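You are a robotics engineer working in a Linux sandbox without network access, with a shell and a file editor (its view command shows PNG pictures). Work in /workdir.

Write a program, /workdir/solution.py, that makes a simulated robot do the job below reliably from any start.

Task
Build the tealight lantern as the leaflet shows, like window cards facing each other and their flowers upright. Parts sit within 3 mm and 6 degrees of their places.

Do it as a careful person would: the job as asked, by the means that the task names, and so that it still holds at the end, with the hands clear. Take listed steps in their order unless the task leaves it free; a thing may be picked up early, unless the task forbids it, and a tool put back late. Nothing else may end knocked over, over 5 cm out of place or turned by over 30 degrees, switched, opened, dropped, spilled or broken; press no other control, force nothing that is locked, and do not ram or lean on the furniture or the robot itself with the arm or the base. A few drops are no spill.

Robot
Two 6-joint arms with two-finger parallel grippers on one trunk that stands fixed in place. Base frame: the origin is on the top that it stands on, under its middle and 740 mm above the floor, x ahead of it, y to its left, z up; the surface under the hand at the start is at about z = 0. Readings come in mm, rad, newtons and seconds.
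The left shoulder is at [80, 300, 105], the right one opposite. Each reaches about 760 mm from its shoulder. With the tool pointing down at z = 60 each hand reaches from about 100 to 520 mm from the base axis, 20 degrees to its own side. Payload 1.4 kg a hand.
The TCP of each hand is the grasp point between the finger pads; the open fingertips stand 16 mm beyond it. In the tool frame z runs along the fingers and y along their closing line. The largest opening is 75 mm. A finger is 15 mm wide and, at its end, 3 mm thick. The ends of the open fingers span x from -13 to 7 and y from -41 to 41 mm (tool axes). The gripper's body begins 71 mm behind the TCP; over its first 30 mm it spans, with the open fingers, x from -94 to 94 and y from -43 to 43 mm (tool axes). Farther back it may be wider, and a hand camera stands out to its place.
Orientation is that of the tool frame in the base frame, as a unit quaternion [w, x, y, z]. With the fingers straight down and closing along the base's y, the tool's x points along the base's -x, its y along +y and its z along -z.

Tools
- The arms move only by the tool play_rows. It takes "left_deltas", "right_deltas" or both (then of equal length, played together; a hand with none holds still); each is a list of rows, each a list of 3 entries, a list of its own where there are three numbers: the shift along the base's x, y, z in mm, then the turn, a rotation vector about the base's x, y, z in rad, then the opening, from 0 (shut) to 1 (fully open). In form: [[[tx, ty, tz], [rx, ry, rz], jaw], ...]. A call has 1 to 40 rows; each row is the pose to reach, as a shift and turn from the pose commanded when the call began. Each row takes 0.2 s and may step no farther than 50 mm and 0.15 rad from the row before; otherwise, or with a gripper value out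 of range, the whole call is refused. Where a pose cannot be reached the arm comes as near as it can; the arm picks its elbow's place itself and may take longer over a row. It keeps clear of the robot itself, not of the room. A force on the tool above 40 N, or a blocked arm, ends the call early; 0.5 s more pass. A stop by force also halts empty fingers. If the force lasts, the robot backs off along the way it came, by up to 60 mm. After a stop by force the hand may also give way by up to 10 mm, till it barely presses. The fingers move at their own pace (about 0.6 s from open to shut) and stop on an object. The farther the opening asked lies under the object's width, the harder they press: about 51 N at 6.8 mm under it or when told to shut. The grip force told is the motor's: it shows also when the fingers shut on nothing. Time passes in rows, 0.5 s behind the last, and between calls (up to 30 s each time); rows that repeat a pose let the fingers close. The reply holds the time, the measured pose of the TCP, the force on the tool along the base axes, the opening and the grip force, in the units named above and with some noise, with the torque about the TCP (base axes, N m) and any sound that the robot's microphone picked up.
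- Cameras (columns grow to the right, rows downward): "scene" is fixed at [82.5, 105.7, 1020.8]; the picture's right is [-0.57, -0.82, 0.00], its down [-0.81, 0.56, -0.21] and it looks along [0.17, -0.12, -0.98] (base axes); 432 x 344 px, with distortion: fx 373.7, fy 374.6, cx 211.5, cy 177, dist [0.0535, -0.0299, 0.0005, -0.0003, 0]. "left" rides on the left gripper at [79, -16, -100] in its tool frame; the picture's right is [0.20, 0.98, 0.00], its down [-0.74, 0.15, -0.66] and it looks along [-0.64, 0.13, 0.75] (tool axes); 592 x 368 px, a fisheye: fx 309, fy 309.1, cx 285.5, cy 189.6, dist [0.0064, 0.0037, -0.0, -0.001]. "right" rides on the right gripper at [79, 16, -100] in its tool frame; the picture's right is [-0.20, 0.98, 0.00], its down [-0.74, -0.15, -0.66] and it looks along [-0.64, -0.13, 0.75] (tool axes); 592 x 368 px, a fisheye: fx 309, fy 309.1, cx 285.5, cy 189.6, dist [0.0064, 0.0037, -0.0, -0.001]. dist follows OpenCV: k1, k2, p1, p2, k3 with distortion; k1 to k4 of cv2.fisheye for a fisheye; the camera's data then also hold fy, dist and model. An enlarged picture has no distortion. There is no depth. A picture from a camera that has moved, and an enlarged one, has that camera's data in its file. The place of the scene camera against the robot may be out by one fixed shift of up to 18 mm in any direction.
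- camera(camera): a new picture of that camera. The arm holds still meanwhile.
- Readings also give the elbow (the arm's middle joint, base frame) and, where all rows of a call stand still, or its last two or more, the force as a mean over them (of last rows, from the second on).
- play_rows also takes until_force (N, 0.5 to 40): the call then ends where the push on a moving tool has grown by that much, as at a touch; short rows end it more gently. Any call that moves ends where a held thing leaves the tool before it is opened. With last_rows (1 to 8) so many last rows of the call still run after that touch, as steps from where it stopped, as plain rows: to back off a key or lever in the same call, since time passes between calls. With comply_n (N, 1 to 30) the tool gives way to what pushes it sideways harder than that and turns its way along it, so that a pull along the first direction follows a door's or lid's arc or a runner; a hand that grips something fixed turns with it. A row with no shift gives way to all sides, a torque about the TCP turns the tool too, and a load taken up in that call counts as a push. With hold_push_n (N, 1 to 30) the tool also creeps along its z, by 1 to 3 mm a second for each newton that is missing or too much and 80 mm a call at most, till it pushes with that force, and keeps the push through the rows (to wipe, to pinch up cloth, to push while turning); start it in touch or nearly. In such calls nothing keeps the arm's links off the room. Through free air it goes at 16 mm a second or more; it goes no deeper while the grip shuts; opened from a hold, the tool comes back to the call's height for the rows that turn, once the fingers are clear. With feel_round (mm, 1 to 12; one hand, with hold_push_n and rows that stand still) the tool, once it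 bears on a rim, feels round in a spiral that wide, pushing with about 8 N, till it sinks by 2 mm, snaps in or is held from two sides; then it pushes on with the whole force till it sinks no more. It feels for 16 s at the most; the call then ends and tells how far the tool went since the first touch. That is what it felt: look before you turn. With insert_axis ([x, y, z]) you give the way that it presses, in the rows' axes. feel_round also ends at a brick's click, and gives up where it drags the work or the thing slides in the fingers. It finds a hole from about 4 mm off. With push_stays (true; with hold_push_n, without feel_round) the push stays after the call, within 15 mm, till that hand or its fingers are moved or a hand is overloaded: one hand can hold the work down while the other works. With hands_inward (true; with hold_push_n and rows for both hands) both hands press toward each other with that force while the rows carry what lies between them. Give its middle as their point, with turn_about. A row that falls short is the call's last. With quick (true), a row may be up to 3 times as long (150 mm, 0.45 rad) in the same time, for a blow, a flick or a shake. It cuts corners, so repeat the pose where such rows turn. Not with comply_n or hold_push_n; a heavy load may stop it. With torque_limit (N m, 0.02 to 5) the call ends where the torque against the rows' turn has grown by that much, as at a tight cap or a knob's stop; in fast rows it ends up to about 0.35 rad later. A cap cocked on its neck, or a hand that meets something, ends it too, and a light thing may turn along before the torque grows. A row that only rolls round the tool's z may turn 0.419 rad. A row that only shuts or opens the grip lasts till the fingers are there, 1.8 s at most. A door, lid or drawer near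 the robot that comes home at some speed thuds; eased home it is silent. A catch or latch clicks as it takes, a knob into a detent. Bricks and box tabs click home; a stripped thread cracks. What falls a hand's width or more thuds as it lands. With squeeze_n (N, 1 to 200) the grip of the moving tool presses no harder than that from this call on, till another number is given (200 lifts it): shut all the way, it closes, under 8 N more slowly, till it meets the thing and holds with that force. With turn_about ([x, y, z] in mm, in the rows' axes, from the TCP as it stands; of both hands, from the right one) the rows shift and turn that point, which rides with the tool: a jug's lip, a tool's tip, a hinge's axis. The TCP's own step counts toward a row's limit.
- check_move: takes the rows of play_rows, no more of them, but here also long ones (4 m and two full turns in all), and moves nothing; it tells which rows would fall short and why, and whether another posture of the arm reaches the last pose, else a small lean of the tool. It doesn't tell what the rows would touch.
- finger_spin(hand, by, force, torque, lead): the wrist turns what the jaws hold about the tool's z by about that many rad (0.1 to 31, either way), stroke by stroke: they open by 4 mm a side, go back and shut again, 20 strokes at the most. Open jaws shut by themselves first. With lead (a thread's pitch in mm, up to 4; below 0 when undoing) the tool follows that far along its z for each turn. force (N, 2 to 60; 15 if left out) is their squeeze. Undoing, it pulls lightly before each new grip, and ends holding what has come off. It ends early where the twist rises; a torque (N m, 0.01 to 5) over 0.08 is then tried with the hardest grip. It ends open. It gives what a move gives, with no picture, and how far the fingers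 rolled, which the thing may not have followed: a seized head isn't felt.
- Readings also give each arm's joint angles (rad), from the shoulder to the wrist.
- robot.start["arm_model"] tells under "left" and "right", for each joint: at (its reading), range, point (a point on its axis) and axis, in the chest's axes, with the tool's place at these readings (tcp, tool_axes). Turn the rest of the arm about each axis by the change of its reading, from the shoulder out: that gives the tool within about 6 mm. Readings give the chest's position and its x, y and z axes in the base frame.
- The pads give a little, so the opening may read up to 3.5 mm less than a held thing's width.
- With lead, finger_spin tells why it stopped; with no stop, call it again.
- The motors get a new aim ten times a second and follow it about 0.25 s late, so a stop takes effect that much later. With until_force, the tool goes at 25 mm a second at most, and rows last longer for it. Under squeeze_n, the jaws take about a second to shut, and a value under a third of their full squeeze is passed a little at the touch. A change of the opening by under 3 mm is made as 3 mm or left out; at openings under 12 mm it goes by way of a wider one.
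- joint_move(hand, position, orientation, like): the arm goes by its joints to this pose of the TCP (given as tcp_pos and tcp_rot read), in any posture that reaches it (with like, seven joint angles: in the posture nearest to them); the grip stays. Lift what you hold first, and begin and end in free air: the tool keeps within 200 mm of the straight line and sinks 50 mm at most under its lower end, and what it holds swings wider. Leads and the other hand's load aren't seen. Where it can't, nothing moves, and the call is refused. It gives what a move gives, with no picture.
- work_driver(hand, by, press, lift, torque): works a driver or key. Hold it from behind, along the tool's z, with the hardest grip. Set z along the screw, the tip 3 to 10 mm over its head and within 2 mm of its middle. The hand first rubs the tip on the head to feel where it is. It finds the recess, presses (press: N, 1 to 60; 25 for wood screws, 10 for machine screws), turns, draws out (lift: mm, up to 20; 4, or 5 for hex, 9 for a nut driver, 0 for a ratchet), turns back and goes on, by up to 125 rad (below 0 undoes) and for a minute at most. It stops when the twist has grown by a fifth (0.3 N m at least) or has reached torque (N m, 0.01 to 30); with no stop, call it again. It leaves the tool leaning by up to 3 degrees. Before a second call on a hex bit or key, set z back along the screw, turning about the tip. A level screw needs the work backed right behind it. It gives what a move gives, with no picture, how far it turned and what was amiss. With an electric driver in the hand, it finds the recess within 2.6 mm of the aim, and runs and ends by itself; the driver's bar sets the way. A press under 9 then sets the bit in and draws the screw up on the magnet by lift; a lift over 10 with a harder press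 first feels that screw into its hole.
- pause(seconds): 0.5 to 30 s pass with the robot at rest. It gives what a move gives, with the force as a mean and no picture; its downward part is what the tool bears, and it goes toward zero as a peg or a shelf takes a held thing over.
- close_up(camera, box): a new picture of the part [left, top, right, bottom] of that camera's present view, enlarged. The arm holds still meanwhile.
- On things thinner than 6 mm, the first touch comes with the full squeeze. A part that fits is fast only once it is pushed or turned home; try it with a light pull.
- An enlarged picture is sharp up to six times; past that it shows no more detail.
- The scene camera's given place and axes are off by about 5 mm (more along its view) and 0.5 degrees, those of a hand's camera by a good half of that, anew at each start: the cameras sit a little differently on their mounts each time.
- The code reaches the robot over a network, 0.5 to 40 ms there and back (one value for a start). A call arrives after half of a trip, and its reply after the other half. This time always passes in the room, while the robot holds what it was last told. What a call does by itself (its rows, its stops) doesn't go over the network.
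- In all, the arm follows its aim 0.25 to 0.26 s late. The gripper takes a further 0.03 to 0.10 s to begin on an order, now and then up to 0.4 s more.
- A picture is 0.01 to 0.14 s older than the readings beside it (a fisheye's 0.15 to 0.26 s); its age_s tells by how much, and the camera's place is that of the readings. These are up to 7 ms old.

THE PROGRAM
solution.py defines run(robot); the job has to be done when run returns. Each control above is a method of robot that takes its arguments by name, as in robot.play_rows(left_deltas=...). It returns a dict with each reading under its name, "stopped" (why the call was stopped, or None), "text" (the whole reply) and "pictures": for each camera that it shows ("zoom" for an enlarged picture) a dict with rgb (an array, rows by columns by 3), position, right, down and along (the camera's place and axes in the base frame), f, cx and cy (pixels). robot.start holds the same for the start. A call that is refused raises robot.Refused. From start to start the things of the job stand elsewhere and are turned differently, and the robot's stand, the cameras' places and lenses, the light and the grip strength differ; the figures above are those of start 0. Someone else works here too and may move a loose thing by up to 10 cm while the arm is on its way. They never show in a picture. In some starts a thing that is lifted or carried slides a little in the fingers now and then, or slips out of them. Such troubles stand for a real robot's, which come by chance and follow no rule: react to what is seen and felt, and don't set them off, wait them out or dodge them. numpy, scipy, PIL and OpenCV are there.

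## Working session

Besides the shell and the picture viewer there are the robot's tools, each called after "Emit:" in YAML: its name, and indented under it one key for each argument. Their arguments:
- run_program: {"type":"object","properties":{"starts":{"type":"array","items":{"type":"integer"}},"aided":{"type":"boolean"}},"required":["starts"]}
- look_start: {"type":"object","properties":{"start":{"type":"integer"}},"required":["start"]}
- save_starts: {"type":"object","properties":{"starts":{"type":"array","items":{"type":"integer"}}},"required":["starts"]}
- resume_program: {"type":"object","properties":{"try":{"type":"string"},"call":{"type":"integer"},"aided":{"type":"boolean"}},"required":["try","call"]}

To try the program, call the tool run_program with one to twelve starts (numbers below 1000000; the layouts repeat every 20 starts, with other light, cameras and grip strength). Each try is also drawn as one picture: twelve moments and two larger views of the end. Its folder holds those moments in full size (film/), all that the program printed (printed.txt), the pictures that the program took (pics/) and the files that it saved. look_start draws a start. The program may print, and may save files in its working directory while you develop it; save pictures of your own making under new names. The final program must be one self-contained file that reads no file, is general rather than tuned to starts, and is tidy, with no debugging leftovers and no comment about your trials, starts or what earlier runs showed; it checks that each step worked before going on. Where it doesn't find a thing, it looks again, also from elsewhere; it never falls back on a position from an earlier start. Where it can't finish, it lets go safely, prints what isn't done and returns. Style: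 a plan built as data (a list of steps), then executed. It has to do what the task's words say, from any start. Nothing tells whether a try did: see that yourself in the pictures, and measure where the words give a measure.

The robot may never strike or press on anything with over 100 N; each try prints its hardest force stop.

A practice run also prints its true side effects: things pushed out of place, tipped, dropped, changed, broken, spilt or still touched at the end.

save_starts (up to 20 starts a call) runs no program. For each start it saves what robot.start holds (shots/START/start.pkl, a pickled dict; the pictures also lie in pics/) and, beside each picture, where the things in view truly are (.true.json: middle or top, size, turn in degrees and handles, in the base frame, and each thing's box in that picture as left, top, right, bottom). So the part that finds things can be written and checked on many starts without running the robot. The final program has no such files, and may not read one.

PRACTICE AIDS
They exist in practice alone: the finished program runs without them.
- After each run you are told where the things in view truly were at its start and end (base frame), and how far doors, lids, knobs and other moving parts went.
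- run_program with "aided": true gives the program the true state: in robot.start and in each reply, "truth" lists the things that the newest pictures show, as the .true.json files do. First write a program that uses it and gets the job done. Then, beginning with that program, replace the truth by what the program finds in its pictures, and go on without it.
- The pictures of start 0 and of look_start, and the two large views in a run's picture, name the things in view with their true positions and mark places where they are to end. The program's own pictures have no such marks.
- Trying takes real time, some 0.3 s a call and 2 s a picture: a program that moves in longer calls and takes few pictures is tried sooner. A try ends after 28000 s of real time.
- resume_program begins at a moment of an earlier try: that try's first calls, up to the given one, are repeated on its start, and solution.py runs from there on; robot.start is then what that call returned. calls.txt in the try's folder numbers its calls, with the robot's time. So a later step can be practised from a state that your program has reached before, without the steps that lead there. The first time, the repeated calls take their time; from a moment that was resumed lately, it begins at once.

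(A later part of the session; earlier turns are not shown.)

View /workdir/pics/all0.png

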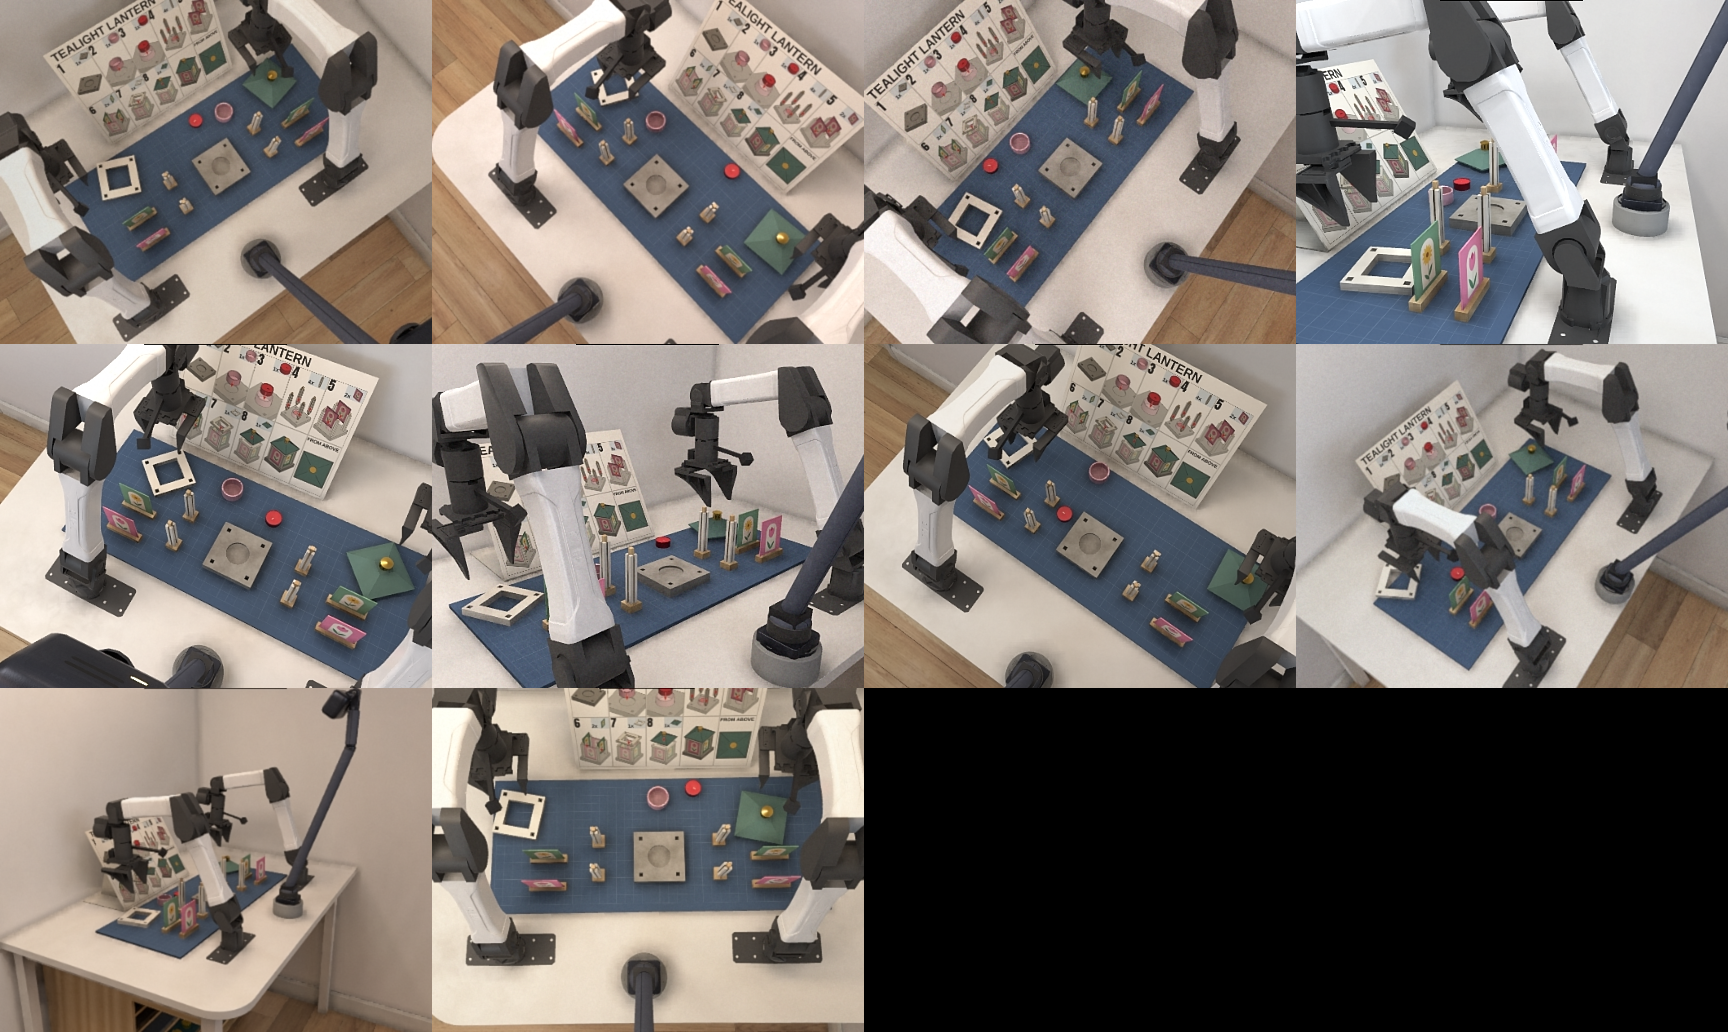

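View /workdir/pics/all1.png

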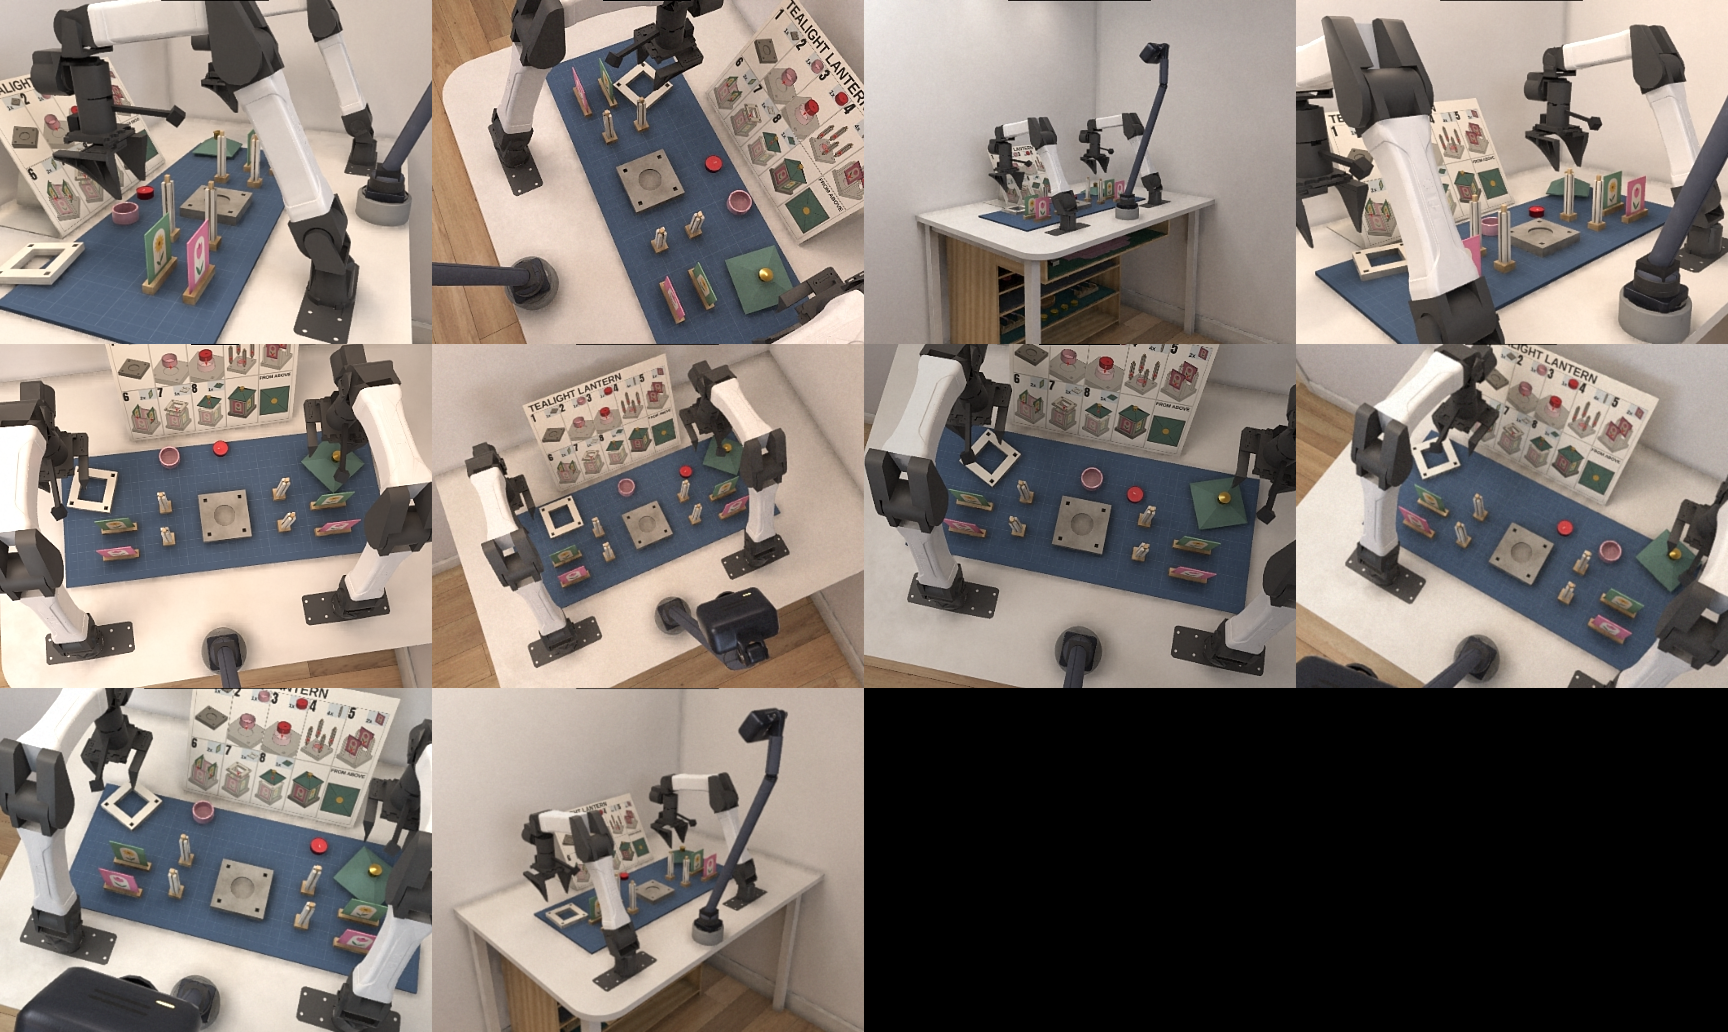

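```bash
cd /workdir; cat > solution.py <<'EOF'
import numpy as np, pickle
def run(robot):
    print([m for m in dir(robot) if not m.startswith('_')])
    out=[]
    tr=robot.start['truth']
    print(type(tr), str(tr)[:1500])
    for box in [[42,0,150,90],[130,0,240,90],[60,60,170,148],[140,30,250,118],[185,132,260,202],[90,150,150,206],[235,50,305,115],[180,95,240,135],[245,105,290,160],[115,195,175,255],[155,165,200,215]]:
        r=robot.close_up(camera='scene',box=box)
        out.append(r)
    print(r['text']); print({k:v for k,v in r['pictures']['zoom'].items() if k!='rgb'}, r['pictures']['zoom']['rgb'].shape)
    r=robot.play_rows(left_deltas=[[[0,0,20*i],[0,0,0],1] for i in range(1,6)],right_deltas=[[[0,0,20*i],[0,0,0],1] for i in range(1,6)])
    print(r['text']); print(r.keys(), r['pictures'].keys())
    r=robot.camera(camera='left'); print(r['text']); print(r.keys()); print(r['truth'])
    r=robot.close_up(camera='left',box=[0,0,592,368]); print(r['text']); print({k:v for k,v in r['pictures']['zoom'].items() if k!='rgb'}, r['pictures']['zoom']['rgb'].shape)
    r=robot.close_up(camera='left',box=[150,50,450,250]); print(r['text']); print({k:v for k,v in r['pictures']['zoom'].items() if k!='rgb'}, r['pictures']['zoom']['rgb'].shape)
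    r=robot.check_move(left_deltas=[[[0,0,50*i],[0,0,0],1] for i in range(1,8)]); print(r)
    r=robot.pause(seconds=0.5); print(r['text'])
EOF
```

```text
(no output)
```

Emit:
run_program:
  starts: [0]
  aided: true

```text
start 0: the program ran to its end; ended at 2 s after 17 calls; force stops 0; side effects: none; picture: runs/003_start0/film.png
truly, at the start (base frame, mm): lantern base middle [260.0, -57.0, 18.0], turned -91.0 degrees; frosted holder middle [384.0, -153.0, 21.0], turned 116.0 degrees; cherry tealight middle [409.0, -75.0, 17.0], turned 95.0 degrees; grooved post middle [221.0, 83.0, 70.0], turned -91.0 degrees; grooved post middle [301.0, 82.0, 70.0], turned -91.0 degrees; grooved post middle [218.0, -197.0, 70.0], turned -91.0 degrees; grooved post middle [298.0, -198.0, 70.0], turned -91.0 degrees; tulip window card middle [198.0, 199.0, 57.0], turned -91.0 degrees; tulip window card middle [192.0, -311.0, 57.0], turned -91.0 degrees; daisy window card middle [263.0, 198.0, 57.0], turned -91.0 degrees; daisy window card middle [257.0, -312.0, 57.0], turned -91.0 degrees; square frame middle [393.0, 189.0, 15.0], turned 68.0 degrees; lantern roof middle [384.0, -315.0, 39.0], turned -75.0 degrees; blue project board middle [295.0, -57.0, 11.0], turned -91.0 degrees; leaflet middle [584.0, -50.0, 133.0], turned -90.0 degrees
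truly, at the end (base frame, mm): lantern base middle [260.0, -57.0, 18.0], turned -91.0 degrees; frosted holder middle [384.0, -153.0, 21.0], turned 116.0 degrees; cherry tealight middle [409.0, -75.0, 17.0], turned 95.0 degrees; grooved post middle [221.0, 83.0, 70.0], turned -91.0 degrees; grooved post middle [301.0, 82.0, 70.0], turned -91.0 degrees; grooved post middle [218.0, -197.0, 70.0], turned -91.0 degrees; grooved post middle [298.0, -198.0, 70.0], turned -91.0 degrees; tulip window card middle [198.0, 199.0, 57.0], turned -91.0 degrees; tulip window card middle [192.0, -311.0, 57.0], turned -91.0 degrees; daisy window card middle [263.0, 198.0, 57.0], turned -91.0 degrees; daisy window card middle [257.0, -312.0, 57.0], turned -91.0 degrees; square frame middle [393.0, 189.0, 15.0], turned 68.0 degrees; lantern roof middle [384.0, -315.0, 39.0], turned -75.0 degrees; blue project board middle [295.0, -57.0, 11.0], turned -91.0 degrees; leaflet middle [584.0, -50.0, 133.0], turned -90.0 degrees
: 'grooved post', 'centre': [221.0, 83.0, 70.0], 'size': [16.0, 16.0, 120.0], 'yaw': -91.0, 'tilt': 0, 'foot_top_z': [10.0, 130.0]}, {'name': 'grooved post', 'centre': [301.0, 82.0, 70.0], 'size': [16.0, 16.0, 120.0], 'yaw': -91.0, 'tilt': 0, 'foot_top_z': [10.0, 130.0]}, {'name': 'grooved post', 'centre': [218.0, -197.0, 70.0], 'size': [16.0, 16.0, 120.0], 'yaw': -91.0, 'tilt': 0, 'foot_top_z': [10.0, 130.0]}, {'name': 'grooved post', 'centre': [298.0, -198.0, 70.0], 'size': [16.0, 16.0, 120.0], 'yaw': -91.0, 'tilt': 0, 'foot_top_z': [10.0, 130.0]}, {'name': 'tulip window card', 'centre': [198.0, 199.0, 57.0], 'size': [75.0, 2.0, 94.0], 'yaw': -91.0, 'tilt': 1, 'foot_top_z': [10.0, 104.0]}, {'name': 'tulip window card', 'centre': [192.0, -311.0, 57.0], 'size': [75.0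, 2.0, 94.0], 'yaw': -91.0, 'tilt': 1, 'foot_top_z': [10.0, 104.0]}, {'name': 'daisy window card', 'centre': [263.0, 198.0, 57.0], 'size': [75.0, 2.0, 94.0], 'yaw': -91.0, 'tilt': 1, 'foot_top_z': [10.0, 104.0]}, {'name': 'daisy window card', 'centre': [257.0, -312.0, 57.0], 'size': [75.0, 2.0, 94.0], 'yaw': -91.0, 'tilt': 1, 'foot_top_z': [10.0, 104.0]}, {'name': 'square frame', 'centre': [393.0, 189.0, 15.0], 'size': [104.0, 104.0, 13.0], 'yaw': 68.0, 'tilt': 0, 'foot_top_z': [8.0, 21.0]}, {'name': 'lantern roof', 'centre': [384.0, -315.0, 39.0], 'size': [112.0, 112.0, 61.0], 'yaw': -75.0, 'tilt': 0, 'foot_top_z': [8.0, 69.0]}, {'name': 'blue project board', 'centre': [295.0, -57.0, 11.0], 'size': [780.0, 320.0, 22.0], 'yaw': -91.0, 'tilt': 0, 'foot_top_z': [0.0, 22.0]}, {'name': 'leaflet', 'centre': [584.0, -50.0, 133.0], 'size': [420.0, 193.0, 265.0], 'yaw': -90.0, 'tilt': 0, 'foot_top_z': [0.0, 265.0]}], 'pictures': {}}
clock: 2.2
left_tcp_pos: [395.1, 292.9, 154.8]
left_tcp_rot: [0.003, -0.003, 1.0, -0.007]
left_wrist_force: [-4.0, -0.7, -0.6]
left_mean force: [-3.44, -0.01, -1.9]
left_ft_torque: [-0.05, 0.02, -0.03]
left_opening: 75.0
left_grasp_force: 0.0
left_joint angles: [0.012, 0.431, 0.0, 1.178, 1.525, 1.557, 0.016]
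left_elbow: [189.9, 298.0, 345.2]
right_tcp_pos: [396.6, -294.5, 151.2]
right_tcp_rot: [0.0, 0.002, 1.0, 0.006]
right_wrist_force: [-1.5, 0.3, -0.6]
right_mean force: [-1.84, -0.17, -1.16]
right_ft_torque: [0.02, -0.03, -0.01]
right_opening: 75.0
right_grasp_force: 0.1
right_joint angles: [0.009, 0.442, 0.0, 1.178, 1.522, 1.559, 0.012]
right_elbow: [192.9, -298.9, 344.0]
chest position: [-0.0, -0.0, 105.1]
chest axes: [[1.0, 0.0, 0.0], [0.0, 1.0, 0.0], [0.0, 0.0, 1.0]]
```

```bash
cd /workdir/runs/003_start0; ls . pics film; cat calls.txt | cut -c1-200; cut -c1-900 printed.txt | head -120
```

```text
.:
calls.txt
film
film.png
pics
printed.txt
solution.py

film:
00_0s.png
01_0s.png
02_0s.png
03_0s.png
04_0s.png
05_0s.png
06_2s.png
07_2s.png
08_2s.png
09_2s.png
10_2s.png
11_2s.png

pics:
000_left.json
000_left.png
000_right.json
000_right.png
000_scene.json
000_scene.png
001_zoom.json
001_zoom.png
002_zoom.json
002_zoom.png
003_zoom.json
003_zoom.png
004_zoom.json
004_zoom.png
005_zoom.json
005_zoom.png
006_zoom.json
006_zoom.png
007_zoom.json
007_zoom.png
008_zoom.json
008_zoom.png
009_zoom.json
009_zoom.png
010_zoom.json
010_zoom.png
011_zoom.json
011_zoom.png
013_left.json
013_left.png
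014_zoom.json
014_zoom.png
015_zoom.json
015_zoom.png
1 0.0 s close_up
2 0.1 s close_up
3 0.1 s close_up
4 0.1 s close_up
5 0.1 s close_up
6 0.1 s close_up
7 0.1 s close_up
8 0.1 s close_up
9 0.1 s close_up
10 0.2 s close_up
11 0.2 s close_up
12 1.1 s play_rows
13 1.1 s camera
14 1.1 s close_up
15 1.1 s close_up
16 1.2 s check_move
17 2.2 s pause
['Refused', 'start']
<class 'list'> [{'name': 'lantern base', 'centre': [260.0, -57.0, 18.0], 'size': [116.0, 116.0, 20.0], 'yaw': -91.0, 'tilt': 0, 'foot_top_z': [8.0, 28.0]}, {'name': 'frosted holder', 'centre': [384.0, -153.0, 21.0], 'size': [50.0, 50.0, 26.0], 'yaw': 116.0, 'tilt': 0, 'foot_top_z': [8.0, 34.0]}, {'name': 'cherry tealight', 'centre': [409.0, -75.0, 17.0], 'size': [38.0, 38.0, 17.0], 'yaw': 95.0, 'tilt': 0, 'foot_top_z': [8.0, 25.0]}, {'name': 'grooved post', 'centre': [221.0, 83.0, 70.0], 'size': [16.0, 16.0, 120.0], 'yaw': -91.0, 'tilt': 0, 'foot_top_z': [10.0, 130.0]}, {'name': 'grooved post', 'centre': [301.0, 82.0, 70.0], 'size': [16.0, 16.0, 120.0], 'yaw': -91.0, 'tilt': 0, 'foot_top_z': [10.0, 130.0]}, {'name': 'grooved post', 'centre': [218.0, -197.0, 70.0], 'size': [16.0, 16.0, 120.0], 'yaw': -91.0, 'tilt': 0, 'foot_top_z': [10.0, 130.0]}, {'name': 'grooved post', 'centre': [298.0
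6.87 times; it has an f, cx and cy of its own
{'position': array([  82.5,  105.7, 1020.8]), 'right': array([-0.5674, -0.8234,  0.    ]), 'down': array([-0.8055,  0.5551, -0.2074]), 'along': array([ 0.1708, -0.1177, -0.9782]), 'f': 2569.1, 'cx': 449.4, 'cy': 82.5, 'age_s': 0.056} (343, 432, 3)
clock: 1.1
left_tcp_pos: [400.1, 292.8, 153.9]
left_tcp_rot: [0.014, -0.003, 1.0, -0.007]
left_wrist_force: [-3.1, -0.2, -2.6]
left_ft_torque: [-0.01, -0.06, -0.02]
left_opening: 75.0
left_grasp_force: 0.1
left_joint angles: [0.012, 0.431, 0.0, 1.178, 1.503, 1.557, 0.016]
left_elbow: [189.9, 298.0, 345.2]
left hand out of reach, approached as far as the arm can: row 2 (row 2: joint 4 at its end (1 is at the shoulder); short by 4.0 mm and 0.0 rad)
right_tcp_pos: [397.5, -294.4, 151.0]
right_tcp_rot: [0.003, 0.002, 1.0, 0.006]
right_wrist_force: [-1.6, 0.6, -1.5]
right_ft_torque: [0.0, -0.01, -0.02]
right_opening: 75.0
right_grasp_force: 0.0
right_joint angles: [0.009, 0.442, 0.0, 1.178, 1.517, 1.559, 0.012]
right_elbow: [192.9, -298.9, 344.0]
right hand out of reach, approached as far as the arm can: row 2 (row 2: joint 4 at its end (1 is at the shoulder); short by 12.0 mm and 0.0 rad)
left joints allow a turn about the tool's z of: [2.094, -2.094]
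right joints allow a turn about the tool's z of: [2.094, -2.094]
chest position: [-0.0, -0.0, 105.1]
chest axes: [[1.0, 0.0, 0.0], [0.0, 1.0, 0.0], [0.0, 0.0, 1.0]]
dict_keys(['stopped', 'text', 'clock', 'left_tcp_pos', 'left_tcp_rot', 'left_wrist_force', 'left_ft_torque', 'left_opening', 'left_grasp_force', 'left_joint angles', 'left_elbow', 'left hand out of reach, approached as far as the arm can', 'right_tcp_pos', 'right_tcp_rot', 'right_wrist_force', 'right_ft_torque', 'right_opening', 'right_grasp_force', 'right_joint angles', 'right_elbow', 'right hand out of reach, approached as far as the arm can', "left joints allow a turn about the tool's z of", "right joints allow a turn about the tool's z of", 'chest position', 'chest axes', 'truth', 'pictures']) dict_keys([])
taken
dict_keys(['stopped', 'text', 'taken', 'truth', 'pictures'])
[{'name': 'lantern base', 'centre': [260.0, -57.0, 18.0], 'size': [116.0, 116.0, 20.0], 'yaw': -91.0, 'tilt': 0, 'foot_top_z': [8.0, 28.0]}, {'name': 'frosted holder', 'centre': [384.0, -153.0, 21.0], 'size': [50.0, 50.0, 26.0], 'yaw': 116.0, 'tilt': 0, 'foot_top_z': [8.0, 34.0]}, {'name': 'cherry tealight', 'centre': [409.0, -75.0, 17.0], 'size': [38.0, 38.0, 17.0], 'yaw': 95.0, 'tilt': 0, 'foot_top_z': [8.0, 25.0]}, {'name': 'grooved post', 'centre': [221.0, 83.0, 70.0], 'size': [16.0, 16.0, 120.0], 'yaw': -91.0, 'tilt': 0, 'foot_top_z': [10.0, 130.0]}, {'name': 'grooved post', 'centre': [301.0, 82.0, 70.0], 'size': [16.0, 16.0, 120.0], 'yaw': -91.0, 'tilt': 0, 'foot_top_z': [10.0, 130.0]}, {'name': 'grooved post', 'centre': [218.0, -197.0, 70.0], 'size': [16.0, 16.0, 120.0], 'yaw': -91.0, 'tilt': 0, 'foot_top_z': [10.0, 130.0]}, {'name': 'grooved post', 'centre': [298.0, -198.0, 70.0]
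0.45 times; it has an f, cx and cy of its own
{'position': array([318., 278., 253.]), 'right': array([-0.2079,  0.9779, -0.019 ]), 'down': array([0.7214, 0.1664, 0.6722]), 'along': array([ 0.6606,  0.1261, -0.7401]), 'f': 138.0, 'cx': 295.8, 'cy': 295.8, 'age_s': 0.182} (592, 592, 3)
1.68 times; it has an f, cx and cy of its own
{'position': array([317.9, 277.8, 253.3]), 'right': array([-0.2077,  0.978 , -0.0179]), 'down': array([0.7231, 0.1659, 0.6705]), 'along': array([ 0.6588,  0.1263, -0.7416]), 'f': 518.6, 'cx': 261.9, 'cy': 379.0, 'age_s': 0.169} (592, 592, 3)
{'stopped': None, 'text': 'left hand would fall short: row 1, 2, 3, 4, 5, 6, 7 (row 1: joint 4 at its end (1 is at the shoulder); short by 49.0 mm and 0.0 rad; no clear posture reaches the last pose from here)', 'left hand would fall short': 'row 1, 2, 3, 4, 5, 6, 7 (row 1: joint 4 at its end (1 is at the shoulder); short by 49.0 mm and 0.0 rad; no clear posture reaches the last pose from here)', 'truth': [{'name': 'lantern base', 'centre': [260.0, -57.0, 18.0], 'size': [116.0, 116.0, 20.0], 'yaw': -91.0, 'tilt': 0, 'foot_top_z': [8.0, 28.0]}, {'name': 'frosted holder', 'centre': [384.0, -153.0, 21.0], 'size': [50.0, 50.0, 26.0], 'yaw': 116.0, 'tilt': 0, 'foot_top_z': [8.0, 34.0]}, {'name': 'cherry tealight', 'centre': [409.0, -75.0, 17.0], 'size': [38.0, 38.0, 17.0], 'yaw': 95.0, 'tilt': 0, 'foot_top_z': [8.0, 25.0]}, {'name': 'grooved post', 'centre': [221.0, 83.0, 70.0], 'size': [16.0
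clock: 2.2
left_tcp_pos: [395.1, 292.9, 154.8]
left_tcp_rot: [0.003, -0.003, 1.0, -0.007]
left_wrist_force: [-4.0, -0.7, -0.6]
left_mean force: [-3.44, -0.01, -1.9]
left_ft_torque: [-0.05, 0.02, -0.03]
left_opening: 75.0
left_grasp_force: 0.0
left_joint angles: [0.012, 0.431, 0.0, 1.178, 1.525, 1.557, 0.016]
left_elbow: [189.9, 298.0, 345.2]
right_tcp_pos: [396.6, -294.5, 151.2]
right_tcp_rot: [0.0, 0.002, 1.0, 0.006]
right_wrist_force: [-1.5, 0.3, -0.6]
right_mean force: [-1.84, -0.17, -1.16]
right_ft_torque: [0.02, -0.03, -0.01]
right_opening: 75.0
right_grasp_force: 0.1
right_joint angles: [0.009, 0.442, 0.0, 1.178, 1.522, 1.559, 0.012]
right_elbow: [192.9, -298.9, 344.0]
chest position: [-0.0, -0.0, 105.1]
chest axes: [[1.0, 0.0, 0.0], [0.0, 1.0, 0.0], [0.0, 0.0, 1.0]]
```

```bash
cd /workdir; mkdir -p tools; cat > tools/mont.py <<'EOF'
import sys,cv2,numpy as np
def mont(files,out,cols=3,scale=1.0,label=True):
    ims=[cv2.imread(f) if isinstance(f,str) else f for f in files]
    ims=[cv2.resize(i,None,fx=scale,fy=scale,interpolation=cv2.INTER_CUBIC if scale>1 else cv2.INTER_AREA) for i in ims]
    h=max(i.shape[0] for i in ims);w=max(i.shape[1] for i in ims)
    rows=(len(ims)+cols-1)//cols
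    M=np.zeros((rows*h,cols*w,3),np.uint8)
    for k,i in enumerate(ims):
        if label and isinstance(files[k],str):
            cv2.putText(i,files[k].split('/')[-1][:-4],(3,14),0,0.45,(0,255,255),1)
        M[k//cols*h:k//cols*h+i.shape[0],k%cols*w:k%cols*w+i.shape[1]]=i
    cv2.imwrite(out,M)
if __name__=='__main__':
    mont(sys.argv[4:],sys.argv[1],int(sys.argv[2]),float(sys.argv[3]))
EOF
python3 tools/mont.py pics/m.png 2 2 runs/003_start0/pics/00[1-4]_zoom.png;python3 tools/mont.py pics/m2.png 4 1.1 runs/003_start0/pics/00[5-9]_zoom.png runs/003_start0/pics/01[0-1]_zoom.png; python3 tools/mont.py pics/m3.png 3 1 runs/003_start0/pics/01[3-5]_*.png
```

```text
(no output)
```

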